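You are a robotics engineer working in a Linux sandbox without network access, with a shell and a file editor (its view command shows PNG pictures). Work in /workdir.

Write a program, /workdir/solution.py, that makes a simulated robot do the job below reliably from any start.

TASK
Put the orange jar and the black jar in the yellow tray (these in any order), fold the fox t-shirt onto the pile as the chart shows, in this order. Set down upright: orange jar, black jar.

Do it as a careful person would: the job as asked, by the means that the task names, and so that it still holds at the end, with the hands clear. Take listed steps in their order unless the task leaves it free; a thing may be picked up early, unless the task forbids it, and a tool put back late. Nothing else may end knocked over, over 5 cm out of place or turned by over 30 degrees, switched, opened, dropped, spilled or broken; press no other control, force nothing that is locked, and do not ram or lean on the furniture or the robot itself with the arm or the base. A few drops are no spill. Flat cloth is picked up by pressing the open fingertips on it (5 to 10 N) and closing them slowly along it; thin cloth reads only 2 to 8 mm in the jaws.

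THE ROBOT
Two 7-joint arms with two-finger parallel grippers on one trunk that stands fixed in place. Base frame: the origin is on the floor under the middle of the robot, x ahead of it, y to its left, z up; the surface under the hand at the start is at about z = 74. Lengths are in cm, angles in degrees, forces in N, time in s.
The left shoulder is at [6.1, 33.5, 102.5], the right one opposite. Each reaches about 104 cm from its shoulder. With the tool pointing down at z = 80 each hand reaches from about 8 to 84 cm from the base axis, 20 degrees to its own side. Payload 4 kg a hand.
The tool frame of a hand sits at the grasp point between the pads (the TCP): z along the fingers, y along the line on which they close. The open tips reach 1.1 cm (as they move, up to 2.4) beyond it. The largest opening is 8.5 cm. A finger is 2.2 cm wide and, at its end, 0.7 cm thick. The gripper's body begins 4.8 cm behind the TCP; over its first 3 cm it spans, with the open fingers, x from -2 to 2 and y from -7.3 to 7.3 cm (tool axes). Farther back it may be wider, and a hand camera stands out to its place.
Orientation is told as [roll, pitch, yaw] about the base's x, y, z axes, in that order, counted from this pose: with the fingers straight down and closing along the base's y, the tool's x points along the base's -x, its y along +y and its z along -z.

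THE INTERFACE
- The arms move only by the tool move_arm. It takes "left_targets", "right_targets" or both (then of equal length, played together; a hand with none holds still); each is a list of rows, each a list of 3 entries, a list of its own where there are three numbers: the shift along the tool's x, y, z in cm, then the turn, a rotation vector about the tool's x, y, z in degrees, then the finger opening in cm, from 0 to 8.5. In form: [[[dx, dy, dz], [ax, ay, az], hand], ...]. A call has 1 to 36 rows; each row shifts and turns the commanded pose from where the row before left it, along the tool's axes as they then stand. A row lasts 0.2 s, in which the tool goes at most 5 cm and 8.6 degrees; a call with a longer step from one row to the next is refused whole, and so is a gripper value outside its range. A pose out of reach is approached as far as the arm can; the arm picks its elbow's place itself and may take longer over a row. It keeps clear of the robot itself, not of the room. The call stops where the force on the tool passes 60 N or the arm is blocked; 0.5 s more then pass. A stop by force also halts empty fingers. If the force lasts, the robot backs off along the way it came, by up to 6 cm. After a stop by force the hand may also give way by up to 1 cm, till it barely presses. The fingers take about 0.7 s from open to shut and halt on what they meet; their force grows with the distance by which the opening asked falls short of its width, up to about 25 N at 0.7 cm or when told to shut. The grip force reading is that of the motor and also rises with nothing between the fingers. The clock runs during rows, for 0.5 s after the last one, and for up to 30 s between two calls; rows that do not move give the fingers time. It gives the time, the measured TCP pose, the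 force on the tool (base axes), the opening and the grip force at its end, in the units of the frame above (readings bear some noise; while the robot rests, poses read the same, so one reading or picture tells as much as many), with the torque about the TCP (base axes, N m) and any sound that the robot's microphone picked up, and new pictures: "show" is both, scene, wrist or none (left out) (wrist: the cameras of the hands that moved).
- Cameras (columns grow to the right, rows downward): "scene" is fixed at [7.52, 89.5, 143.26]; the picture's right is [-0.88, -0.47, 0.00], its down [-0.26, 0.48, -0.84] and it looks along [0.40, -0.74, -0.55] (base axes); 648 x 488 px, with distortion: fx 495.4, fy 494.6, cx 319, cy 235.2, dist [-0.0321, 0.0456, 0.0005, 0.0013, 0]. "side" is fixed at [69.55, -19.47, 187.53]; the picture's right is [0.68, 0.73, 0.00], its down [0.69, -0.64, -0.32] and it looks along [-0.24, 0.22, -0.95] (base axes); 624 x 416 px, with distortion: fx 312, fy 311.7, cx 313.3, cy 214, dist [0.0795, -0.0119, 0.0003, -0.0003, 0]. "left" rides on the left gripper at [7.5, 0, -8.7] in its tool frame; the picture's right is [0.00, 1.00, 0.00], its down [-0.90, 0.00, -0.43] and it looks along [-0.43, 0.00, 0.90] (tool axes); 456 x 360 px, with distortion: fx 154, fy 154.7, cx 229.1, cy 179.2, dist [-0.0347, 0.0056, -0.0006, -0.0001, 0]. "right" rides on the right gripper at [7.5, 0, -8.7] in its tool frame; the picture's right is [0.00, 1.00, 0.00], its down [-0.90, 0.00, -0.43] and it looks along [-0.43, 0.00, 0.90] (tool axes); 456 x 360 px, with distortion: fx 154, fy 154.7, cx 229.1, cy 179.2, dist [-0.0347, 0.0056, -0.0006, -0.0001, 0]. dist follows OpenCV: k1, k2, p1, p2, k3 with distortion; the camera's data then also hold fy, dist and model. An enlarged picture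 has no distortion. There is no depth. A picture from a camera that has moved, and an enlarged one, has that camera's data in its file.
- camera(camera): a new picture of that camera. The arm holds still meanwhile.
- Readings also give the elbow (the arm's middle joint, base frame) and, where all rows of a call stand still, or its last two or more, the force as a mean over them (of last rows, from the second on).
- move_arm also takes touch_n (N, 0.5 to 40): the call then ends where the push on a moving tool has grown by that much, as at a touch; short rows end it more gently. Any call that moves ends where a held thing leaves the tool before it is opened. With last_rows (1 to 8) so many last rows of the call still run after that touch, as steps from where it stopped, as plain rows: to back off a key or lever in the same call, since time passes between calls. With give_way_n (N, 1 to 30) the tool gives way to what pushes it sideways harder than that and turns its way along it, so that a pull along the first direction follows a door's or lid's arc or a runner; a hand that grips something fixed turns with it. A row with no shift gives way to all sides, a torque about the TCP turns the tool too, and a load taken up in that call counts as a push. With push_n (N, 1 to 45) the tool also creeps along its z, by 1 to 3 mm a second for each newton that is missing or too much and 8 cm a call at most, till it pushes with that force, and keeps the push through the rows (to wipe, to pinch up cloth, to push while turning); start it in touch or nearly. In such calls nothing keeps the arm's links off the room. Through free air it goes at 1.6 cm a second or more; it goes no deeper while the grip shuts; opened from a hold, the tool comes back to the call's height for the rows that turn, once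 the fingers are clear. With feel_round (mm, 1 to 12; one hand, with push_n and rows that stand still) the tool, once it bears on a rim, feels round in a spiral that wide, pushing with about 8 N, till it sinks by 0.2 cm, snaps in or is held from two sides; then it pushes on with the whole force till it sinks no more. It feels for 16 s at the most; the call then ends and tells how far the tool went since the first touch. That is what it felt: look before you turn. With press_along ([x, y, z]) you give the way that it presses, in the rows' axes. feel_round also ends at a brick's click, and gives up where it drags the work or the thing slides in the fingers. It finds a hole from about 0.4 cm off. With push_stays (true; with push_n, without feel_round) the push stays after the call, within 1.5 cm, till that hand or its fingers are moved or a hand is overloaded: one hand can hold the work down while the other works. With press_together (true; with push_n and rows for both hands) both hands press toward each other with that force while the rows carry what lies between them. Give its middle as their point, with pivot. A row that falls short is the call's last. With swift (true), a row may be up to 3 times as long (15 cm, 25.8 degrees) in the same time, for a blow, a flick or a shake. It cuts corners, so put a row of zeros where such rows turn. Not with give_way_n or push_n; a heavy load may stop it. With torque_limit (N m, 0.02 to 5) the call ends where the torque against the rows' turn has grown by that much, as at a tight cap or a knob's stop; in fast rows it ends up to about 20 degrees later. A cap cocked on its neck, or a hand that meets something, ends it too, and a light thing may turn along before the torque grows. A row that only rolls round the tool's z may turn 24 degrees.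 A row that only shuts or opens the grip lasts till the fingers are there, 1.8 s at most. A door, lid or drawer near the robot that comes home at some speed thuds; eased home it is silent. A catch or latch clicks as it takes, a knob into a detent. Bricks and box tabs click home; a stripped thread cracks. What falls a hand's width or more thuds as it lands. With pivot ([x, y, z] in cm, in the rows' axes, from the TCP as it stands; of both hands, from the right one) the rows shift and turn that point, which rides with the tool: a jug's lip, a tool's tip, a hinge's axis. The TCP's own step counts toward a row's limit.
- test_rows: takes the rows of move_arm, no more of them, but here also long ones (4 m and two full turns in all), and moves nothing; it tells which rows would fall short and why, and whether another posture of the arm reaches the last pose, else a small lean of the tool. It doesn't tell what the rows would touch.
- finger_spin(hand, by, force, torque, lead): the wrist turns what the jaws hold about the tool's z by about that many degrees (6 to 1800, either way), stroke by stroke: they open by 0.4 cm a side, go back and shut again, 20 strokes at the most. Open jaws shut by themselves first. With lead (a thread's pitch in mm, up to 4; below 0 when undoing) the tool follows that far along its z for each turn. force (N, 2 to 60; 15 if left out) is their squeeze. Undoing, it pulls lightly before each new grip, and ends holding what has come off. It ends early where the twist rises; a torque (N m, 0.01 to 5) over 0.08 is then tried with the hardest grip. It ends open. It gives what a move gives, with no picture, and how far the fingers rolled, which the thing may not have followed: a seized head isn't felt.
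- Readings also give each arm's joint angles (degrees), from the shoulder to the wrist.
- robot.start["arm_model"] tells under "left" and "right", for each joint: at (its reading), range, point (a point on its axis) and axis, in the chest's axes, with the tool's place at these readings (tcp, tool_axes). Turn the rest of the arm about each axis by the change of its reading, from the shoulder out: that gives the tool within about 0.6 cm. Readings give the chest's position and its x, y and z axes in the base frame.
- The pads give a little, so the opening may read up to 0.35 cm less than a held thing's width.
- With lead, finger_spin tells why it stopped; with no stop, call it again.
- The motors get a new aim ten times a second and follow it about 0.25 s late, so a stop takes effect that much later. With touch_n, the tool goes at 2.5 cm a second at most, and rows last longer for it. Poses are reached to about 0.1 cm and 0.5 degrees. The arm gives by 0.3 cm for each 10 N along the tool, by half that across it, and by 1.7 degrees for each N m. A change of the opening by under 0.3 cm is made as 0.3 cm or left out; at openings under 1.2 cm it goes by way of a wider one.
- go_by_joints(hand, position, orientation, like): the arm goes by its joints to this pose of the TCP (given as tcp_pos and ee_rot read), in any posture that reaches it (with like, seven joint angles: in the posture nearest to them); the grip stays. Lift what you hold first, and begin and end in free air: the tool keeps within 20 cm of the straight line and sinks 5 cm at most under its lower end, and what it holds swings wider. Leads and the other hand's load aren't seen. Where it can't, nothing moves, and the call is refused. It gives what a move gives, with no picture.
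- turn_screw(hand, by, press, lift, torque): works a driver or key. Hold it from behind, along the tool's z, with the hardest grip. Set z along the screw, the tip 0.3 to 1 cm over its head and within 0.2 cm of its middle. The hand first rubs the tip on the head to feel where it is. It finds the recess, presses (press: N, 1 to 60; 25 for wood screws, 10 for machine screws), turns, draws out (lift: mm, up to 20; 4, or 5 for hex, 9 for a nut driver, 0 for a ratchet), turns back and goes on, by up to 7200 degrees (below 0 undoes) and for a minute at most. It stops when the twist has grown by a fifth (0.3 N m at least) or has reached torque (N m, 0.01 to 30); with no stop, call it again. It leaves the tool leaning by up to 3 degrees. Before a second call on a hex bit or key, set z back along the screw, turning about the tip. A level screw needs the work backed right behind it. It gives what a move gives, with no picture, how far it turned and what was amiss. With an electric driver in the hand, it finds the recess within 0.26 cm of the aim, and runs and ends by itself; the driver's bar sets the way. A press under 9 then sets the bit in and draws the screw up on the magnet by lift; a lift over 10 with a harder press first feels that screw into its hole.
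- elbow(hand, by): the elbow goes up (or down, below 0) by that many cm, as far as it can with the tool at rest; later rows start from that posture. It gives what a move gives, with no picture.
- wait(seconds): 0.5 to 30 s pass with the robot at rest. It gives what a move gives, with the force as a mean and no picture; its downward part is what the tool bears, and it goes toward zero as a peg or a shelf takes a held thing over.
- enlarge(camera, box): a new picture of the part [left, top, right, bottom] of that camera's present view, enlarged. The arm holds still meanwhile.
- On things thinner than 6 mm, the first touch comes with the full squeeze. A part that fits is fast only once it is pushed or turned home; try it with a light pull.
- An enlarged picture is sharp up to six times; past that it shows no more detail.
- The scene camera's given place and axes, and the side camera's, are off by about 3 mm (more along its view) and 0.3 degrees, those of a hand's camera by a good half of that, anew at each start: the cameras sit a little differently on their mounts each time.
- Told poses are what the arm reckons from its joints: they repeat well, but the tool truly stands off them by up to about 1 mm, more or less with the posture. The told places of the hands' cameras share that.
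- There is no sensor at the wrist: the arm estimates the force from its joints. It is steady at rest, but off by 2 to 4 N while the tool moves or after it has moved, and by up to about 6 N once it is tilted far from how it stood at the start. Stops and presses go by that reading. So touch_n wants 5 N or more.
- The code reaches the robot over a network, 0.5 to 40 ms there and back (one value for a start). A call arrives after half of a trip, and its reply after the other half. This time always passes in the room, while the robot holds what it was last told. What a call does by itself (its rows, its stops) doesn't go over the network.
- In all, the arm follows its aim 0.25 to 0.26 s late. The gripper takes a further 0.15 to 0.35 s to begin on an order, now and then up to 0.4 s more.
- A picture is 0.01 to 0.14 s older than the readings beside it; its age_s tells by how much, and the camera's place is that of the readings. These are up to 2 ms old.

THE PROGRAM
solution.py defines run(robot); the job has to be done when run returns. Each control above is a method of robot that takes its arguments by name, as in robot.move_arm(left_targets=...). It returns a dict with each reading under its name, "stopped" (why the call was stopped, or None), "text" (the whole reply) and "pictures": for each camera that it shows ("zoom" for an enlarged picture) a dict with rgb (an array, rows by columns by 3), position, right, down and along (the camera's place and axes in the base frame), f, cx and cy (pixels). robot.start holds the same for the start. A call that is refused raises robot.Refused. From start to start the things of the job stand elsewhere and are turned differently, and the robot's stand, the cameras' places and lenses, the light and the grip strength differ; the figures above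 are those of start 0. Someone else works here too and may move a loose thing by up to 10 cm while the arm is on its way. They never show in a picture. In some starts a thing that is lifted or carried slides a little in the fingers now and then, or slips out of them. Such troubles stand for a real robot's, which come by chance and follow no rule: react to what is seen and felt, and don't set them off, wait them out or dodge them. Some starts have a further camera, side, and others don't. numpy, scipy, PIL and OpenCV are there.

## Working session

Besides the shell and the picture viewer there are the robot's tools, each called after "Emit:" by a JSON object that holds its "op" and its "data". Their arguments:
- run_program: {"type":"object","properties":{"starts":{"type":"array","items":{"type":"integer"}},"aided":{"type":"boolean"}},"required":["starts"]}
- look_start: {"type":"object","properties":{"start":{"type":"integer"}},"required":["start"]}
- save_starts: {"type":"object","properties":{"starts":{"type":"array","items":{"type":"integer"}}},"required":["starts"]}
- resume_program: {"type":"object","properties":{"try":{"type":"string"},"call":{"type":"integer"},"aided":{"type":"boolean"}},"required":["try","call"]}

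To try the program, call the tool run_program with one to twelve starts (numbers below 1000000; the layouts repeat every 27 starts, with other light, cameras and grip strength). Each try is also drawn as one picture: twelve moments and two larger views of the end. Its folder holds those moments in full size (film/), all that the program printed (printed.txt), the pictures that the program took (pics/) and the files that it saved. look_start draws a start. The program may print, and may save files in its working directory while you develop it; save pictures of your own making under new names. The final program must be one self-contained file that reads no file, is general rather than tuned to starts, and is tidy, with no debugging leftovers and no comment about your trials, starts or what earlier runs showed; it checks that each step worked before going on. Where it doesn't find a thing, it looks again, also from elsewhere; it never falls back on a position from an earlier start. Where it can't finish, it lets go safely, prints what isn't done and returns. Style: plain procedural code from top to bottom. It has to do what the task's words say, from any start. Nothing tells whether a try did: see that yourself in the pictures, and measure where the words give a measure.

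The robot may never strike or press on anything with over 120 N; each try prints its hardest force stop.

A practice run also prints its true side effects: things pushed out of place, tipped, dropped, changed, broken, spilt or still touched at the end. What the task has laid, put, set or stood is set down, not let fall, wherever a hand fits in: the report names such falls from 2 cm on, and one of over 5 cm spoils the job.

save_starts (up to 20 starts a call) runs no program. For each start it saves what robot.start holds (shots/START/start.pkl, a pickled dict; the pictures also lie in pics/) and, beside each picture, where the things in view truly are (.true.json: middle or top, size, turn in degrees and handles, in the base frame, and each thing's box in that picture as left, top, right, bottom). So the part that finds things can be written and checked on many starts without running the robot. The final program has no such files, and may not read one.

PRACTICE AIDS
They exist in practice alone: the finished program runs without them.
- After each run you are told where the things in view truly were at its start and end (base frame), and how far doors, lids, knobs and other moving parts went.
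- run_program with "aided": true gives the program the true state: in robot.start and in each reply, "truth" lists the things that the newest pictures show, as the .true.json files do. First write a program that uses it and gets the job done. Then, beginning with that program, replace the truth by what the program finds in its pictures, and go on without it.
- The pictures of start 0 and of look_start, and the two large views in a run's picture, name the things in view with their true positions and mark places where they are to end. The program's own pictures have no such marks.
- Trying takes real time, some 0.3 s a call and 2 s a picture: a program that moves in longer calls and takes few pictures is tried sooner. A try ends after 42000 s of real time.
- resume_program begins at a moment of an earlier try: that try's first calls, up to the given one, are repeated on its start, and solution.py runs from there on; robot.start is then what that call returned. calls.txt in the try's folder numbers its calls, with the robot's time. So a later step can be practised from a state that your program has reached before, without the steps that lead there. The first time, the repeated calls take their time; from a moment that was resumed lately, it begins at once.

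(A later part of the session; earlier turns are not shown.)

```bash
cd /workdir && ls && wc -l src/*.py dev/*.py && ls runs
```

```text
dev
pics
runs
shots
solution.py
src
start0
tmp
  232 src/a_motion.py
  167 src/b_pictures.py
  209 src/c_room.py
  222 src/d_jars.py
  120 src/e_cloth.py
   68 src/f_spread.py
   98 src/g_fold.py
   36 dev/dbg.py
   28 dev/e1.py
    9 dev/e2.py
   35 dev/e3.py
   12 dev/e4.py
   18 dev/e5.py
   15 dev/e6.py
   25 dev/e7.py
    8 dev/ed.py
   12 dev/elb.py
   28 dev/ik.py
   13 dev/last.py
   49 dev/lib0.py
   10 dev/mon.py
   10 dev/mont.py
   25 dev/off.py
   12 dev/ov.py
    9 dev/summ.py
   13 dev/t1.py
    9 dev/t2.py
   10 dev/t3.py
   11 dev/t4.py
   10 dev/t5.py
 1523 total
003_start2
004_start15
005_start15
005_start16
005_start17
005_start18
005_start19
005_start20
006_start13
006_start14
006_start15
006_start33
006_start41
006_start42
006_start6
006_start60
006_start68
006_start69
006_start95
006_start96
007_start0
007_start11
007_start12
007_start14
007_start18
007_start19
007_start20
007_start24
007_start26
007_start4
007_start7
007_start9
008_start122
008_start31
008_start35
008_start36
008_start38
008_start39
008_start44
008_start45
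008_start46
008_start47
008_start51
008_start53
009_start324
009_start357
009_start386
009_start409
009_start444
009_start461
009_start510
009_start530
009_start547
009_start576
009_start613
009_start641
010_start21
010_start9
011_start14
011_start21
011_start24
011_start35
011_start4
011_start9
012_start14
012_start9
```

```bash
cd /workdir && cat src/a_motion.py src/b_pictures.py
```

```text
import cv2
import numpy as np
from scipy import ndimage, optimize
from scipy.spatial.transform import Rotation

HANDS = ("left", "right")
TABLE = 74.0
SHOULDER = {"left": np.array([6.1, 33.5, 102.5]), "right": np.array([6.1, -33.5, 102.5])}
UPPER_ARM, FOREARM, HAND_LENGTH = 42.1, 31.4, 31.0

state = {}


class Unfinished(Exception):
    """A step of the job could not be done."""


# ---------------------------------------------------------------- geometry

def unit(degrees):
    return np.array([np.cos(np.radians(degrees)), np.sin(np.radians(degrees))])


def bearing(vector):
    return float(np.degrees(np.arctan2(vector[1], vector[0])))


def wrap(degrees, period=360.0):
    return (degrees + period / 2) % period - period / 2


def norm(vector):
    return float(np.linalg.norm(vector))


def at(xy, height):
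    """The point over xy at a height above the table."""
    return np.array([xy[0], xy[1], TABLE + height])


def to_world(frame, local):
    """A frame is (x, y, angle) on the table; local points are (along, to the left)."""
    return np.asarray(frame[:2]) + np.asarray(local, float) @ np.array([unit(frame[2]), unit(frame[2] + 90)])


def to_local(frame, points):
    return (np.asarray(points, float)[..., :2] - frame[:2]) @ np.array([unit(frame[2]), unit(frame[2] + 90)]).T


# ---------------------------------------------------------------- arms
# A pose is [x, y, z, heading, lean x, lean y, opening]. The heading is the side on which
# the hand's camera sits; the lean tilts the fingers from straight down, in degrees.

def tool_axes(pose):
    x = unit(pose[3])
    upright = np.array([[x[0], x[1], 0], [x[1], -x[0], 0], [0, 0, -1]])
    return cv2.Rodrigues(np.radians([pose[5], -pose[4], 0]))[0] @ upright


def outward(hand, point):
    return bearing(np.asarray(point)[:2] - SHOULDER[hand][:2])


def wrist_of(pose):
    return pose[:3] - HAND_LENGTH * tool_axes(pose)[:, 2]


def strain(hand, pose):
    """Above zero where the arm would be too stretched or its wrist too bent."""
    line = wrist_of(pose) - SHOULDER[hand]
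    span = norm(line)
    if span > 71.5:
        return span - 71.5 + 10
    slope = np.arcsin(line[2] / span)
    slope -= np.arccos(np.clip((span ** 2 + FOREARM ** 2 - UPPER_ARM ** 2) / (2 * span * FOREARM), -1, 1))
    forearm = np.append(unit(bearing(line)) * np.cos(slope), np.sin(slope))
    return (np.degrees(np.arccos(forearm @ tool_axes(pose)[:, 2])) - 112) / 10


def make_pose(hand, point, heading, opening, lean=(0, 0)):
    """A pose at the point, leaning outward as much as the arm needs to get there."""
    for extra in range(0, 100, 2):
        pose = np.array([*point, heading, *(np.asarray(lean) + extra * unit(outward(hand, point))), opening], float)
        if strain(hand, pose) <= 0:
            break
    centre = outward(hand, wrist_of(pose))
    pose[3] = centre + wrap(heading - centre)
    return pose


def measured_pose(hand):
    reading = state["reading"]
    axes = Rotation.from_euler("xyz", reading[hand + "_ee_rot"], degrees=True).as_matrix() * [-1, 1, -1]
    lean = unit(bearing(axes[:, 2])) * np.degrees(np.arccos(np.clip(-axes[2, 2], -1, 1)))
    heading = bearing(Rotation.from_rotvec([-lean[1], lean[0], 0], degrees=True).apply(axes[:, 0]))
    pose = np.array([*reading[hand + "_tcp_pos"], heading, *lean, state["opening"][hand]])
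    roll = reading[hand + "_joint angles"][6] * (1 if hand == "right" else -1)
    centre = outward(hand, wrist_of(pose)) + roll
    pose[3] = centre + wrap(heading - centre)
    return pose


def pose_of(hand):
    return state["aim"][hand].copy()


def width_of(hand):
    return state["reading"][hand + "_width"]


def changed(pose, shift=(0, 0, 0), opening=None):
    pose = pose.copy()
    pose[:3] += shift
    if opening is not None:
        pose[6] = opening
    return pose


def move(ways, pace=4.8, **options):
    """Takes each hand through its poses, at most pace cm a row; the hands keep in step."""
    ways = {hand: np.atleast_2d(way) for hand, way in ways.items()}
    legs = max(len(way) for way in ways.values())
    paces = np.broadcast_to(pace, legs)
    if paces.max() > 5:
        options["swift"] = True
    track = {hand: [pose_of(hand)] for hand in ways}
    for leg in range(legs):
        ends = {hand: way[min(leg, len(way) - 1)] for hand, way in ways.items()}
        count = 1
        for hand, end in ends.items():
            gap = end - track[hand][-1]
            turn = np.hypot(gap[3], norm(gap[4:6])) + 0.4 * min(abs(gap[3]), norm(gap[4:6]))
            roll = abs(gap[3] - outward(hand, wrist_of(end)) + outward(hand, wrist_of(track[hand][-1])))
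            count = max(count, int(np.ceil(max(norm(gap[:3]) / paces[leg], turn / (12 if paces[leg] > 5 else 8.4), roll / 10.5))))
        for hand, end in ends.items():
            track[hand] += [changed(pose, opening=end[6]) for pose in np.linspace(track[hand][-1], end, count + 1)[1:]]
    rows = {hand: [] for hand in ways}
    for hand, poses in track.items():
        axes = [tool_axes(pose) for pose in poses]
        for i in range(len(poses) - 1):
            shift = axes[i].T @ (poses[i + 1][:3] - poses[i][:3])
            turn = Rotation.from_matrix(axes[i].T @ axes[i + 1]).as_rotvec(degrees=True)
            rows[hand].append([shift.tolist(), turn.tolist(), float(poses[i + 1][6])])
    for first in range(0, len(rows[hand]), 36):
        targets = {hand + "_targets": part[first:first + 36] for hand, part in rows.items()}
        state["reading"] = state["robot"].move_arm(**targets, **options)
        if state["reading"]["stopped"]:
            break
    arrived = not state["reading"]["stopped"]
    for hand in ways:
        end = track[hand][-1]
        state["opening"][hand] = end[6]
        actual = measured_pose(hand)
        miss = norm(actual[:3] - end[:3]) + 0.1 * norm(actual[3:6] - end[3:6])
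        slack = 1.0 if end[2] < TABLE + 3.2 else 0.22
        state["aim"][hand] = end if miss < slack and not state["reading"]["stopped"] else actual
        arrived = arrived and miss < 1.5
    log_move(ways, track)  #DBG
    return arrived


def swivel_of(hand):
    """How far the elbow has swung sideways about the line from the shoulder to the wrist."""
    line = wrist_of(measured_pose(hand)) - SHOULDER[hand]
    side = np.append(unit(bearing(line) + 90), 0)
    elbow = np.asarray(state["reading"][hand + "_elbow"]) - SHOULDER[hand]
    return abs(bearing([elbow @ np.cross(line / norm(line), side), elbow @ side]))


def go_upright(hand, pose):
    """Takes a hand to a pose in free air, in the posture with the elbow up and ahead."""
    side = 1 if hand == "right" else -1
    ahead = outward(hand, wrist_of(pose))
    angles = Rotation.from_matrix(tool_axes(pose) * [-1, 1, -1]).as_euler("xyz", degrees=True)
    try:
        state["reading"] = state["robot"].go_by_joints(
            hand=hand, position=pose[:3].tolist(), orientation=angles.tolist(),
            like=[side * ahead, 25, 0, 75, 0, 85, side * float(wrap(pose[3] - ahead))])
        state["aim"][hand] = measured_pose(hand)
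    except state["robot"].Refused:
        move({hand: pose})
    log("  go_upright", hand, state["reading"][hand + "_joint angles"])  #DBG


def raise_elbow(hand):
    if swivel_of(hand) > 17:
        try:
            state["reading"] = state["robot"].elbow(hand=hand, by=20)
        except state["robot"].Refused:
            return
        if norm(measured_pose(hand)[:3] - pose_of(hand)[:3]) > 0.22:
            state["aim"][hand] = measured_pose(hand)
        log("  elbow", hand, state["reading"][hand + "_joint angles"])  #DBG


def travel(ways):
    """Moves empty hands through free air and keeps their elbows up, away from the walls and from each other."""
    for hand in ways:
        if abs(state["reading"][hand + "_joint angles"][2]) > 60 and pose_of(hand)[2] > TABLE + 20:
            go_upright(hand, pose_of(hand))
        raise_elbow(hand)
    arrived = move(ways, pace=9)
    for hand in ways:
        raise_elbow(hand)
    return arrived


def other_than(hand):
    return HANDS[1 - HANDS.index(hand)]


def tip_height(pose):
    """How far the lowest fingertip corner lies under the TCP."""
    reach = 2.4 - 5.7 * (1 - np.sqrt(1 - ((pose[6] / 2 - 0.55) / 5.7) ** 2))
    x, y, z = tool_axes(pose)[2]
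    return -z * reach + 1.1 * abs(x) + (pose[6] / 2 + 0.7) * abs(y)


def tips_at(pose, height):
    pose = pose.copy()
    pose[2] = TABLE + height + tip_height(pose)
    return pose


def begin(robot):
    state.clear()
    state.update(robot=robot, reading=robot.start)
    state["opening"] = {hand: min(8.5, robot.start[hand + "_width"]) for hand in HANDS}
    state["opening"] = {hand: w if robot.start[hand + "_grip_force"] < 5 else 0 for hand, w in state["opening"].items()}  #DBG
    state["aim"] = {hand: measured_pose(hand) for hand in HANDS}


# ---------------------------------------------------------------- pictures
# Pictures are redrawn as maps of a level plane: rows run along x, columns along y.

CELL = 0.2
MAP_ORIGIN = np.array([12.0, -105.0])
MAP_SHAPE = (500, 1000)
MAP_XY = np.stack(np.indices(MAP_SHAPE), -1).astype(np.float32) * CELL + MAP_ORIGIN.astype(np.float32)


def take_picture(camera, box=None):
    if box is None:
        reply = state["robot"].camera(camera=camera)
    else:
        reply = state["robot"].enlarge(camera=camera, box=[int(round(edge)) for edge in box])
    log_truth(reply)  #DBG
    return reply["pictures"][camera if box is None else "zoom"]


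def project(picture, points):
    """Pixel columns and rows of points in the base frame; far outside for those not in view."""
    axes = np.array([picture["right"], picture["down"], picture["along"]], np.float32)
    local = (np.asarray(points, np.float32) - np.asarray(picture["position"], np.float32)) @ axes.T
    depth = np.maximum(local[..., 2], 1e-3)
    x, y = np.clip(local[..., 0] / depth, -3, 3), np.clip(local[..., 1] / depth, -3, 3)
    if picture.get("dist") is not None:
        k1, k2, p1, p2, k3 = (float(k) for k in picture["dist"])
        r2 = x * x + y * y
        gain = np.where(r2 < 5, 1 + r2 * (k1 + r2 * (k2 + r2 * k3)), 1)
        x, y = x * gain + 2 * p1 * x * y + p2 * (r2 + 2 * x * x), y * gain + p1 * (r2 + 2 * y * y) + 2 * p2 * x * y
    return np.stack([picture["cx"] + picture["f"] * x, picture["cy"] + picture.get("fy", picture["f"]) * y], -1)


def to_map(picture, height, layer=None):
    """The picture, or a layer made from it, drawn onto the plane at that height above the table."""
    points = np.dstack([MAP_XY, np.full(MAP_SHAPE, TABLE + height, np.float32)])
    pixels = project(picture, points).astype(np.float32)
    return cv2.remap(picture["rgb"] if layer is None else layer.astype(np.float32), pixels, None, cv2.INTER_LINEAR)


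def aimed_picture(hand, centre, radius, height=0.0):
    """An enlarged picture of a patch of the table, from the part of the view that the fingers leave free."""
    whole = take_picture(hand)
    rows, columns = whole["rgb"].shape[:2]
    ring = project(whole, [at(np.asarray(centre)[:2] + radius * unit(angle), height) for angle in range(0, 360, 30)])
    free = free_rows(whole)
    low, high = np.maximum(ring.min(0), 0), np.minimum(ring.max(0), [columns, free])
    tall = np.clip(max(high[1] - low[1], (high[0] - low[0]) * rows / columns), rows / 6, free)
    half = np.array([tall * columns / rows, tall]) / 2
    middle = np.clip((low + high) / 2, half, [columns, free] - half)
    return take_picture(hand, [*(middle - half), *(middle + half)])


def free_rows(picture):
    """The rows of a hand's picture that lie above its fingers."""
    return int(picture["cy"] + 0.07 * picture["f"])


def colours(hand, picture):
    """Layers that tell how teal, orange, yellow, dark or table-like each pixel is: positive means yes."""
    rgb = cv2.GaussianBlur(picture["rgb"].astype(np.float32), (0, 0), 0.7)
    seen = np.zeros(rgb.shape[:2], bool)
    seen[1:max(free_rows(picture), 2), 1:-1] = True
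    seen[-1] = False
    samples = rgb[seen][::7]
    if hand not in state.setdefault("cast", {}):
        bright = samples[samples.min(1) >= np.median(samples.min(1))]
        state["cast"][hand] = np.median(bright / bright.mean(1, keepdims=True), 0)
    samples = samples / state["cast"][hand]
    plain = samples[(np.ptp(samples, axis=1) < 0.12 * samples.max(1)) & (samples.min(1) > 50)]
    rgb /= np.median(plain, 0) * state["cast"][hand] if len(plain) > 200 else 150 * state["cast"][hand]
    red, green, blue = rgb.transpose(2, 0, 1)
    top = rgb.max(2) + 0.08
    layers = {
        "teal": (np.minimum(green, 1.1 * blue) - red) / top - 0.18,
        "warm": (red - blue) / top - 0.42,
        "orange": np.minimum((red - blue) / top - 0.36, (red - green) / top - 0.26),
        "yellow": np.minimum((green - blue) / top - 0.28, 0.27 - (red - green) / top),
        "dark": np.log(0.8 / (top + 2 * np.maximum(red - blue, 0))),
        "table": np.minimum(rgb.min(2) - 0.5, 0.14 - np.ptp(rgb, axis=2) / top),
        "light": rgb.mean(2),
        "seen": np.ones_like(top),
    }
    return {name: layer * seen for name, layer in layers.items()}


def look(hand, centre=None, radius=None, height=0.0):
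    """A view: a new picture of a hand's camera with its colour layers."""
    picture = take_picture(hand) if centre is None else aimed_picture(hand, centre, radius, height)
    picture["hand"] = hand; save_pic(picture, sys._getframe(1).f_code.co_name)  #DBG
    return {**picture, **colours(hand, picture)}


def mask_of(view, colour, height=0.0):
    return to_map(view, height, view[colour]) > 0


def disc(radius):
    size = 2 * int(round(radius / CELL)) + 1
    return cv2.getStructuringElement(cv2.MORPH_ELLIPSE, (size, size))


def grown(mask, radius):
    """The mask widened by a radius in cm, or narrowed if that is negative."""
    return (cv2.dilate if radius > 0 else cv2.erode)(mask.astype(np.uint8), disc(abs(radius))) > 0


def blobs(mask, least):
    """The connected parts of a mask with at least that many square cm, the largest first."""
    _, labels, stats, _ = cv2.connectedComponentsWithStats(mask.astype(np.uint8))
    areas = stats[1:, cv2.CC_STAT_AREA] * CELL ** 2
    return [labels == i + 1 for i in np.argsort(-areas)[:8] if areas[i] >= least]


def area_of(mask):
    return np.count_nonzero(mask) * CELL ** 2


def outline_of(mask):
    """The outer contour of a mask's largest part, anticlockwise seen from above."""
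    contours, _ = cv2.findContours(mask.astype(np.uint8), cv2.RETR_EXTERNAL, cv2.CHAIN_APPROX_NONE)
    points = (max(contours, key=cv2.contourArea)[:, 0, ::-1] * CELL + MAP_ORIGIN).astype(np.float32)
    return points if cv2.contourArea(points, True) > 0 else points[::-1].copy()


def drawn(polygon):
    cells = np.round((np.asarray(polygon) - MAP_ORIGIN)[:, ::-1] / CELL * 16).astype(np.int32)
    return cv2.fillPoly(np.zeros(MAP_SHAPE, np.uint8), [cells], 1, shift=4) > 0


def distances_to(mask):
    """A map of the distance to a mask's border, negative inside it."""
    inside = mask.astype(np.uint8)
    return (cv2.distanceTransform(1 - inside, cv2.DIST_L2, 5) - cv2.distanceTransform(inside, cv2.DIST_L2, 5)) * CELL


def hull_of(points):
    return cv2.convexHull(np.ascontiguousarray(points, np.float32))[:, 0]


def evenly_round(polygon, count):
    closed = np.vstack([polygon, polygon[:1]])
    way = np.append(0, np.cumsum(np.linalg.norm(np.diff(closed, axis=0), axis=1)))
    return np.column_stack([np.interp(np.arange(count) * way[-1] / count, way, part) for part in closed.T])


def sample(layer, points):
    cells = (np.asarray(points) - MAP_ORIGIN) / CELL
    return ndimage.map_coordinates(layer, [cells[..., 0], cells[..., 1]], order=1, mode="nearest")


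def box_around(points):
    """The frame, length and width of the smallest rectangle around the points."""
    centre, size, angle = cv2.minAreaRect(np.ascontiguousarray(points, np.float32))
    return np.array([*centre, angle + (90 if size[1] > size[0] else 0)]), max(size), min(size)


def rectangle(frame, length, width):
    return to_world(frame, np.array([[1, 1], [-1, 1], [-1, -1], [1, -1]]) * [length / 2, width / 2])


def hidden_by(view, footprint, height):
    """The part of the table that a block on this footprint covers in a view."""
    eye = np.asarray(view["position"])
    top = eye[:2] + (footprint - eye[:2]) * (eye[2] - TABLE) / (eye[2] - TABLE - height)
    return drawn(hull_of(np.vstack([footprint, top])))
```

```bash
cd /workdir && cat src/c_room.py src/d_jars.py
```

```text
# ---------------------------------------------------------------- the things on the table

JAR_WIDTH, JAR_HEIGHT = 4.1, 5.3
TRAY_LENGTH, TRAY_WIDTH, TRAY_RIM, TRAY_FLOOR = 15.0, 9.5, 2.5, 0.4
PILE_LENGTH, PILE_WIDTH, PILE_HEIGHT = 22.9, 18.9, 4.2
CHART_WIDTH, CHART_DEPTH, CHART_HEIGHT = 42.0, 19.3, 26.5
PRINT_ON_PILE = (3.5, -0.55, -12.5)


def on_table():
    return MAP_XY[..., 0] > state["edge"] + 0.4


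def find_edge(views):
    """The x of the table's near edge."""
    edges = []
    for view in views:
        near = np.abs(MAP_XY[0, :, 1] - view["position"][1]) < 8
        table = mask_of(view, "table")[:200, near].mean(1)
        edges.append(MAP_XY[np.argmin(np.cumsum(table - 0.2)), 0, 0])
    return float(max(edges))


def find_tray(view):
    for blob in blobs(grown(grown(mask_of(view, "yellow", TRAY_RIM) & on_table(), 0.6), -0.6), 35):
        frame, length, width = box_around(MAP_XY[blob])
        if abs(length - TRAY_LENGTH) < 2.5 and abs(width - TRAY_WIDTH) < 2.5:
            return frame
    return None


def find_pile(view):
    """The frame of the pile's top shirt, pointing to its collar, from the fox printed on it."""
    teal = mask_of(view, "teal", PILE_HEIGHT)
    warm = mask_of(view, "warm", PILE_HEIGHT) & on_table()
    for blob in blobs(grown(grown(warm, 0.8), -0.8), 25):
        fox = drawn(hull_of(MAP_XY[blob]))
        ring = grown(fox, 2.5) & ~grown(fox, 1)
        if area_of(fox) > 130 or teal[ring].mean() < 0.7 or not mask_of(view, "seen", PILE_HEIGHT)[ring].all():
            continue
        points = MAP_XY[blobs(grown(fox, 1.0) & ~teal, 0)[0]].astype(float)
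        centre = points.mean(0)
        axis = np.linalg.eigh(np.cov(points.T))[1][:, 1]
        band = np.array([[along, side] for along in (10.5, 11.5) for side in range(-6, 7)])
        ahead, behind = (sample(teal.astype(np.float32), to_world([*centre, bearing(way)], band)).mean()
                         for way in (axis, -axis))
        angle = bearing(axis if ahead - behind + 0.5 * axis[0] > 0 else -axis) + PRINT_ON_PILE[2]
        return np.array([*to_world([*centre, angle], PRINT_ON_PILE[:2]), angle])
    return None


def pile_cover(view):
    return hidden_by(view, rectangle(state["pile"], PILE_LENGTH + 2.6, PILE_WIDTH + 3.4), PILE_HEIGHT)


def find_chart(view, taken):
    """The frame at the middle of the chart's foot, pointing to its back, from its lowest line of print."""
    light = view["light"]
    paper = cv2.morphologyEx(light, cv2.MORPH_CLOSE, np.ones((7, 7), np.uint8))
    marks = to_map(view, 0, (paper - light) / (paper + 0.05) * (paper > 0.6)) > 0.17
    marks &= (MAP_XY[..., 0] > state["edge"] + 35) & ~taken & grown(mask_of(view, "seen"), -1.5)
    clusters = blobs(grown(marks, 3), 500)
    if not clusters:
        return None
    points = MAP_XY[clusters[0] & marks]
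    hull = hull_of(points)
    sides = np.roll(hull, -1, 0) - hull
    front = np.argmin(sides[:, 1] + 0.5 * np.abs(sides[:, 0]))
    frame = np.array([*hull[front], bearing(sides[front]) + 90])
    local = to_local(frame, points)
    row = local[local[:, 0] < 3, 1]
    if abs(np.ptp(row) - CHART_WIDTH) > 16:
        return None
    return np.array([*to_world(frame, [-0.5, row.max() - CHART_WIDTH / 2]), frame[2]])


def clearance(points, radii=0.0):
    """How far balls at these points stay from the pile, the tray with the jars and the chart."""
    points = np.asarray(points, float)
    height = points[..., 2] - TABLE

    def from_block(local, length, width, top):
        gaps = np.stack([np.abs(local[..., 0]) - length / 2, np.abs(local[..., 1]) - width / 2, height - top])
        return np.linalg.norm(np.maximum(gaps, 0), axis=0) + np.minimum(gaps.max(0), 0)

    pile = from_block(to_local(state["pile"], points), PILE_LENGTH + 2, PILE_WIDTH + 2, PILE_HEIGHT)
    tray = from_block(to_local(state["tray"], points), TRAY_LENGTH, TRAY_WIDTH, JAR_HEIGHT + TRAY_FLOOR)
    local = to_local(state["chart"], points)
    chart = from_block(local - [CHART_DEPTH / 2, 0], CHART_DEPTH, CHART_WIDTH, CHART_HEIGHT)
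    chart = np.maximum(chart, 0.4 * height - 0.92 * local[..., 0])
    return np.minimum(np.minimum(pile, tray), chart) - radii


def hand_balls(pose):
    """Balls that cover a hand, its camera and its wrist."""
    half = pose[6] / 2
    balls = [[0, 0, -10, 4.5], [0, 0, -17, 4.8], [0, 0, -24, 4.8], [0, 0, -31, 6], [7.5, 0, -10, 3]]
    for side in (-1, 1):
        balls += [[0, side * (half + 0.3), 1.4, 1.2], [0, side * (half + 1.5), -2.5, 1.8],
                  [0, side * 5.2, -6.3, 2.2], [6, side * 3, -16, 2.5]]
    balls = np.array(balls)
    return pose[:3] + balls[:, :3] @ tool_axes(pose).T, balls[:, 3]


def arm_balls(hand, pose):
    """Balls that cover a whole arm, with its elbow up."""
    line = wrist_of(pose) - SHOULDER[hand]
    span = norm(line)
    ahead = min(UPPER_ARM, (span ** 2 + UPPER_ARM ** 2 - FOREARM ** 2) / (2 * span))
    up = np.cross(line / span, np.append(unit(bearing(line) + 90), 0))
    elbow = SHOULDER[hand] + ahead * line / span + np.sqrt(UPPER_ARM ** 2 - ahead ** 2) * up
    links = np.vstack([np.linspace(SHOULDER[hand], elbow, 7), np.linspace(elbow, wrist_of(pose), 6)[1:-1]])
    centres, radii = hand_balls(pose)
    return np.vstack([centres, links]), np.append(radii, np.full(len(links), 5.5))


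def gap_between(one, other):
    return float((np.linalg.norm(one[0][:, None] - other[0], axis=2) - one[1][:, None] - other[1]).min())


def awkwardness(hand, pose):
    """A cost for a pose: near things, near the end of the wrist's roll, cramped or out of reach."""
    roll = abs(pose[3] - outward(hand, wrist_of(pose)))
    room = clearance(*hand_balls(pose)).min()
    cramp = 29 - norm((wrist_of(pose) - SHOULDER[hand])[:2])
    return 3 * max(0, 2 - room) ** 2 + max(0, roll - 145) ** 2 / 60 + max(0, cramp) ** 2 / 4 + 10 * max(0, strain(hand, pose))


def overhead(hand, centre, distance, heading=0.0, lean=(0, 0)):
    """The pose from which a hand's camera looks at a place, leaning outward as much as the arm needs."""
    for extra in range(0, 60, 2):
        pose = np.array([0, 0, 0, heading, *(lean + extra * unit(outward(hand, centre))), 8.5])
        pose[:3] = at(centre, 0) - tool_axes(pose) @ [7.5 - 0.05 * distance, 0, distance - 8.7]
        if strain(hand, pose) <= 0 and ("chart" not in state or clearance(*hand_balls(pose)).min() > 3):
            break
    return pose


def aside(hand, centre):
    """A pose in which a hand leaves room for the other one's work at a place."""
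    side = np.sign(SHOULDER[hand][1])
    point = at([50, side * max(18, side * centre[1] + 34)], 28)
    return make_pose(hand, point, np.clip(pose_of(hand)[3], -70, 70), pose_of(hand)[6])


def look_down(hand, centre, distance, radius=None, heading=0.0, lean=(0, 0)):
    travel({hand: overhead(hand, centre, distance, heading, lean), other_than(hand): aside(other_than(hand), centre)})
    return look(hand) if radius is None else look(hand, centre, radius)


def survey_front():
    """Finds the table's edge, the tray and the pile."""
    for hand in HANDS:
        go_upright(hand, make_pose(hand, at([48, 0.6 * SHOULDER[hand][1]], 37), 90, 8.5))
    for lean in (12, 34, -12, 24, 0):
        travel({"left": make_pose("left", at([46, 20 + lean / 3], 40), 90, 8.5, (0, lean)),
                "right": make_pose("right", at([46, -22 - lean / 3], 40), 90, 8.5, (0, -lean))})
        views = [look(hand) for hand in HANDS]
        state.setdefault("edge", find_edge(views))
        for name, find in (("tray", find_tray), ("pile", find_pile)):
            frames = [frame for frame in map(find, views) if frame is not None]
            if frames:
                state.setdefault(name, frames[0])
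        if "tray" in state and "pile" in state:
            return
    raise Unfinished("the tray or the pile was not found")


def look_at_pile():
    """Renews the pile's place from close above."""
    for distance in (44, 54):
        pile = find_pile(look_down("right", state["pile"][:2] + [3, 0], distance, 0.55 * distance, heading=90))
        log("PILE", pile)  #DBG
        if pile is not None and norm(pile[:2] - state["pile"][:2]) < 15:
            state["pile"] = pile
            return


def chart_cover(view):
    foot = rectangle([*to_world(state["chart"], [CHART_DEPTH / 2, 0]), state["chart"][2]], CHART_DEPTH, CHART_WIDTH)
    top = to_world(state["chart"], [[13, CHART_WIDTH / 2], [13, -CHART_WIDTH / 2]])
    eye = np.asarray(view["position"])
    top = eye[:2] + (top - eye[:2]) * (eye[2] - TABLE) / max(eye[2] - TABLE - CHART_HEIGHT, 5)
    return drawn(hull_of(np.vstack([foot, top])))


def survey_back():
    """Finds the chart and the crumpled shirt."""
    between = (state["tray"][1] + state["pile"][1]) / 2
    for ahead, across in ((52, -18), (58, -10), (48, -26)):
        centre = np.array([state["edge"] + ahead, between + across])
        travel({"left": aside("left", centre), "right": overhead("right", centre, 57, 0, (20, 0))})
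        view = look("right", centre + [8, -across], 38)
        tray = hidden_by(view, rectangle(state["tray"], TRAY_LENGTH, TRAY_WIDTH), JAR_HEIGHT)
        cloth = np.any([drawn(outline_of(blob)) for blob in blobs(mask_of(view, "teal"), 1)] + [tray], 0)
        chart = find_chart(view, grown(cloth, 2))
        if chart is None:
            continue
        state["chart"] = chart
        view = look("right")
        heaps = blobs(mask_of(view, "teal") & ~pile_cover(view) & ~chart_cover(view), 120)
        if heaps:
            far = MAP_XY[heaps[0]].mean(0).astype(float)
            state["shirt"] = far + 0.1 * (view["position"][:2] - far)
            log("SURVEY", *[x for k in ("edge", "tray", "pile", "chart", "shirt") for x in (k, state[k])])  #DBG
            return
    raise Unfinished("the chart or the shirt was not found")


# ---------------------------------------------------------------- the jars

JARS = {"black jar": ("dark", 0.45), "orange jar": ("orange", 0.3)}


def outline_contrast(layer, outline, normals):
    """How much higher a map layer is just inside than just outside each of these outlines."""
    steps = sample(layer, outline - 0.3 * normals) - sample(layer, outline + 0.3 * normals)
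    return np.sort(np.sign(steps) * np.sqrt(np.abs(steps)))[..., :-7].mean(-1)


def jar_outline(view, place, axis):
    """Points and normals round the patch of table that a jar hides: standing, or lying along the bearing given."""
    along = np.array([0.0, 0.0, 1.0]) if axis is None else np.append(unit(axis), 0)
    across = np.append(unit((axis or 0) + 90), 0)
    ring = unit(np.arange(0, 360, 20)).T @ np.array([across, np.cross(along, across)]) * (JAR_WIDTH / 2 - 0.05)
    middle = at(place, (JAR_HEIGHT if axis is None else JAR_WIDTH) / 2 + TRAY_FLOOR * in_tray(place))
    rays = np.vstack([middle + ring + end * along * JAR_HEIGHT / 2 for end in (-1, 1)]) - view["position"]
    hull = hull_of(view["position"][:2] + rays[:, :2] * (TABLE - view["position"][2]) / rays[:, 2:])
    points = evenly_round(hull, 28)
    tangents = np.roll(points, -1, 0) - np.roll(points, 1, 0)
    return points, tangents[:, ::-1] * [1, -1] / np.linalg.norm(tangents, axis=1, keepdims=True)


def find_jar(view, name):
    """The middle of a jar on the table or in the tray, and the bearing along which it lies (None if it stands)."""
    colour, least = JARS[name]
    plain = np.median(view[colour][view["table"] > 0]) if view["table"].max() > 0 else 0
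    table = mask_of(view, "seen") & on_table()
    layer = np.where(table, to_map(view, 0, view[colour]), plain).astype(np.float32)
    free = grown(table, -2) & (to_local(state["chart"], MAP_XY)[..., 0] < 0) & ~pile_cover(view)
    free &= ~grown(grown(mask_of(view, "teal", JAR_HEIGHT / 2), -1.0), 3)
    spot = (cv2.GaussianBlur(layer, (0, 0), 7) - cv2.GaussianBlur(layer, (0, 0), 12)) * free * grown(layer > 0, 1.5)

    def fitted(place, axis):
        for step, count in ((0.4, 9), (0.1, 7)):
            shifts = step * (np.indices((count, count)).reshape(2, -1).T - count // 2)
            outline, normals = jar_outline(view, place, axis)
            contrast = outline_contrast(layer, outline + shifts[:, None], normals)
            place = place + shifts[contrast >= contrast.max() - 0.01].mean(0)
        return contrast.max(), place, axis

    peaks = (spot > 0) & (spot == cv2.dilate(spot, np.ones((9, 9))))
    guesses = MAP_XY[peaks][np.argsort(-spot[peaks])[:5]].astype(float)
    guesses += (view["position"][:2] - guesses) * JAR_HEIGHT / 2 / (view["position"][2] - TABLE)
    fits = [fitted(guess, axis) for guess in guesses for axis in [None, *range(0, 180, 10)]]
    contrast, place, axis = max(fits, key=lambda fit: fit[0], default=(0, None, None))
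    log("   jar", name, place, axis, contrast, sorted(round(float(f[0]), 2) for f in fits if (f[2] is None) != (axis is None))[-1:])  #DBG
    return (place, axis) if contrast > least else (None, None)


def in_tray(places):
    return np.all(np.abs(to_local(state["tray"], places)) < [TRAY_LENGTH / 2 - 1, TRAY_WIDTH / 2 - 1], -1)


def look_for_jars(hand):
    """Where the jars are, and which of them seem to lie on their side; the tray's place is renewed too."""
    places, tipped = {}, {}
    middle = np.array([state["edge"] + 24, state["tray"][1]])
    for shift, distance in (((0, 0), 44), ((0, -16), 48), ((0, 16), 48), ((12, 0), 48), ((0, -32), 48), ((0, 32), 48)):
        view = look_down(hand, middle + shift, distance, 30, heading=90)
        tray = find_tray(view)
        if tray is not None:
            state["tray"] = tray
        for name in JARS.keys() - places.keys():
            place, axis = find_jar(view, name)
            if place is not None:
                places[name], tipped[name] = place, axis is not None
        if len(places) == len(JARS):
            break
    log("JARS", {k: np.round(v, 1).tolist() for k, v in places.items()}, tipped, state["tray"])  #DBG
    return places, tipped


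def jar_heading(hand, place, others):
    """A heading at which the open fingers pass the other jar and the tray's rim."""
    def cost(heading):
        fingers = np.array([place + side * unit(heading + 90) for side in (-6, -4, 4, 6)])
        room = [np.linalg.norm(fingers - other, axis=1).min() - JAR_WIDTH / 2 for other in others]
        rim = np.abs(to_local(state["tray"], fingers[1:3])) - [TRAY_LENGTH / 2, TRAY_WIDTH / 2]
        return abs(heading - outward(hand, place)) / 200 - min(room + [np.abs(rim.max(1)).min(), 4])

    return min(outward(hand, place) + np.arange(-90, 91, 10), key=cost)


def holds_jar(hand):
    return JAR_WIDTH - 0.8 < width_of(hand) < JAR_WIDTH + 0.4


def let_go_and_rise(hand, opening=6.0):
    opened = changed(pose_of(hand), opening=opening)
    move({hand: opened})
    move({hand: changed(opened, (0, 0, max(0, TABLE + 13 - opened[2])))}, pace=3)


def grip_jar(hand, place, heading, height, opening):
    move({hand: make_pose(hand, at(place, 8.5), heading, opening)})
    if move({hand: make_pose(hand, at(place, height + TRAY_FLOOR * in_tray(place)), heading, opening)}, pace=1, touch_n=12):
        move({hand: changed(pose_of(hand), opening=0)})
        if holds_jar(hand):
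            return True
    let_go_and_rise(hand, opening)
    return False


def pick_jar(hand, name, place, others):
    for _ in range(4):
        heading = jar_heading(hand, place, others)
        travel({hand: make_pose(hand, at(place - 1.5 * unit(heading), 11), heading, 7.5)})
        seen, axis = find_jar(look(hand), name)
        if seen is None or axis is not None:
            return False
        moved, place = norm(seen - place), seen
        if moved < 1.2:
            break
    return grip_jar(hand, place, heading, 3.5, 7.5)


def lid_bearing(view, name, place, axis):
    """The bearing of a lying jar's lid, which is its wider end."""
    across = np.arange(-3, 3, 0.02)
    widths = []
    for end in (1, -1):
        points = [[at(to_world([*place, axis], [end * along, side]), JAR_WIDTH / 2) for side in across] for along in (1.6, 1.8, 2.0)]
        profile = cv2.remap(view[JARS[name][0]], project(view, points).astype(np.float32), None, cv2.INTER_LINEAR).mean(0)
        slope = ndimage.gaussian_filter1d(profile, 3, order=1)
        widths.append(across[np.argmin(slope * (across > 1.6))] - across[np.argmax(slope * (across < -1.6))])
    log("   lid", axis, np.array(widths))  #DBG
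    return axis if widths[0] > widths[1] else axis + 180


def stand_jar_up(hand, name, place, others):
    """Lays a tipped jar across the arm's reach on a free spot, takes it aslant and turns it onto its foot.

    Returns False if a close look shows that the jar is standing after all.
    """
    view = look_down(hand, place, 24, 8, outward(hand, place) + 90, -15 * unit(outward(hand, place)))
    place, axis = find_jar(view, name)
    if axis is None:
        return place is None
    heading = outward(hand, place) + 45 + wrap(axis - outward(hand, place) - 45, 180)
    lid_side = np.sign(unit(lid_bearing(view, name, place, axis)) @ unit(heading))
    spots = [SHOULDER[hand][:2] + reach * unit(angle) for reach in (38, 44, 50) for angle in range(-60, 31, 10)]
    spot = max(spots, key=lambda spot: -0.05 * norm(spot - place) + min(
        [16, clearance(at(spot, 0)), 2 * (spot[0] - state["edge"])] + [norm(spot - other) - 2 for other in others]))
    if not grip_jar(hand, place, heading, 2.6, 6.5):
        return True
    across = outward(hand, spot) + 90
    lean = unit(across) * (-40 if lid_side > 0 else 50)
    steps = [([make_pose(hand, at(place, 9), heading, 0), make_pose(hand, at(spot, 9), across, 0),
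               make_pose(hand, at(spot, 4), across, 0)], {"pace": 3}),
             (make_pose(hand, at(spot, 2.6), across, 0), {"pace": 0.4, "touch_n": 7}),
             ([make_pose(hand, at(spot, 2.6), across, 5.2), make_pose(hand, at(spot, 2.75), across, 5.2, lean / 2),
               make_pose(hand, at(spot, 2.6), across, 5.2, lean), make_pose(hand, at(spot, 2.6), across, 0, lean)], {}),
             ([make_pose(hand, at(spot, 5), across, 0, lean),
               make_pose(hand, at(spot, 5), across, 0, lean + 90 * lid_side * unit(across))], {"pace": 2}),
             (make_pose(hand, at(spot, 2.6), across, 0, lean + 90 * lid_side * unit(across)), {"pace": 0.4, "touch_n": 7})]
    for way, options in steps:
        if holds_jar(hand):
            move({hand: way}, **options)
    let_go_and_rise(hand, 7.5)
    return True


def free_slot(place, others):
    """The end of the tray that is farther from a jar in it, or else from the jar that is still to come."""
    slots = to_world(state["tray"], [[-3.3, 0], [3.3, 0]])
    return max(slots, key=lambda slot: norm(slot - others[0]) if others else -norm(slot - place))


def place_jar(hand, others):
    """Carries the held jar over the tray's rim and sets it down; False if it got lost on the way."""
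    start = pose_of(hand)
    way = np.linspace(start[:2], free_slot(start[:2], others), 20)
    crowded = any(np.linalg.norm(way - other, axis=1).min() < 8 and not in_tray(other) for other in others)
    height = 3.5 + (JAR_HEIGHT if crowded else TRAY_RIM) + 2.3
    move({hand: changed(start, (0, 0, TABLE + height - start[2]))}, pace=2)
    for _ in range(4):
        slot = free_slot(start[:2], others)
        heading = outward(hand, slot) + wrap(state["tray"][2] - outward(hand, slot), 180)
        if abs(wrap(bearing(state["tray"][:2] - slot) - outward(hand, slot))) < 150:
            heading = bearing(state["tray"][:2] - slot)
        if holds_jar(hand):
            move({hand: make_pose(hand, at(slot - 4 * unit(heading), height), heading, 0)}, pace=3)
        if not holds_jar(hand):
            let_go_and_rise(hand, 7.5)
            return False
        tray = find_tray(look(hand))
        log("TRAY", tray)  #DBG
        if tray is None:
            height = min(height + 7, 24)
            continue
        moved = norm(tray[:2] - state["tray"][:2])
        state["tray"] = tray
        if moved < 1.2:
            break
    slot = free_slot(start[:2], others)
    move({hand: [make_pose(hand, at(slot, level), heading, 0) for level in (height, 8.5)]}, pace=3)
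    if holds_jar(hand):
        move({hand: make_pose(hand, at(slot, 3.2 + TRAY_FLOOR), heading, 0)}, pace=0.4, touch_n=7)
    held = holds_jar(hand)
    let_go_and_rise(hand, 5.6)
    return held


def put_jars_in_tray():
    """Returns the jars that do not stand in the tray in the end."""
    hand = "left" if state["tray"][1] > -8 else "right"
    for _ in range(12):
        places, tipped = look_for_jars(hand)
        waiting = [name for name in places if tipped[name] or not in_tray(places[name])]
        if not waiting:
            break
        name = min(waiting, key=lambda jar: norm(places[jar] - state["tray"][:2]))
        others = [place for other, place in places.items() if other != name]
        if tipped[name] and stand_jar_up(hand, name, places[name], others):
            continue
        if not in_tray(places[name]) and pick_jar(hand, name, places[name], others):
            place_jar(hand, others)
    return [name for name in JARS if name not in places or name in waiting]
```

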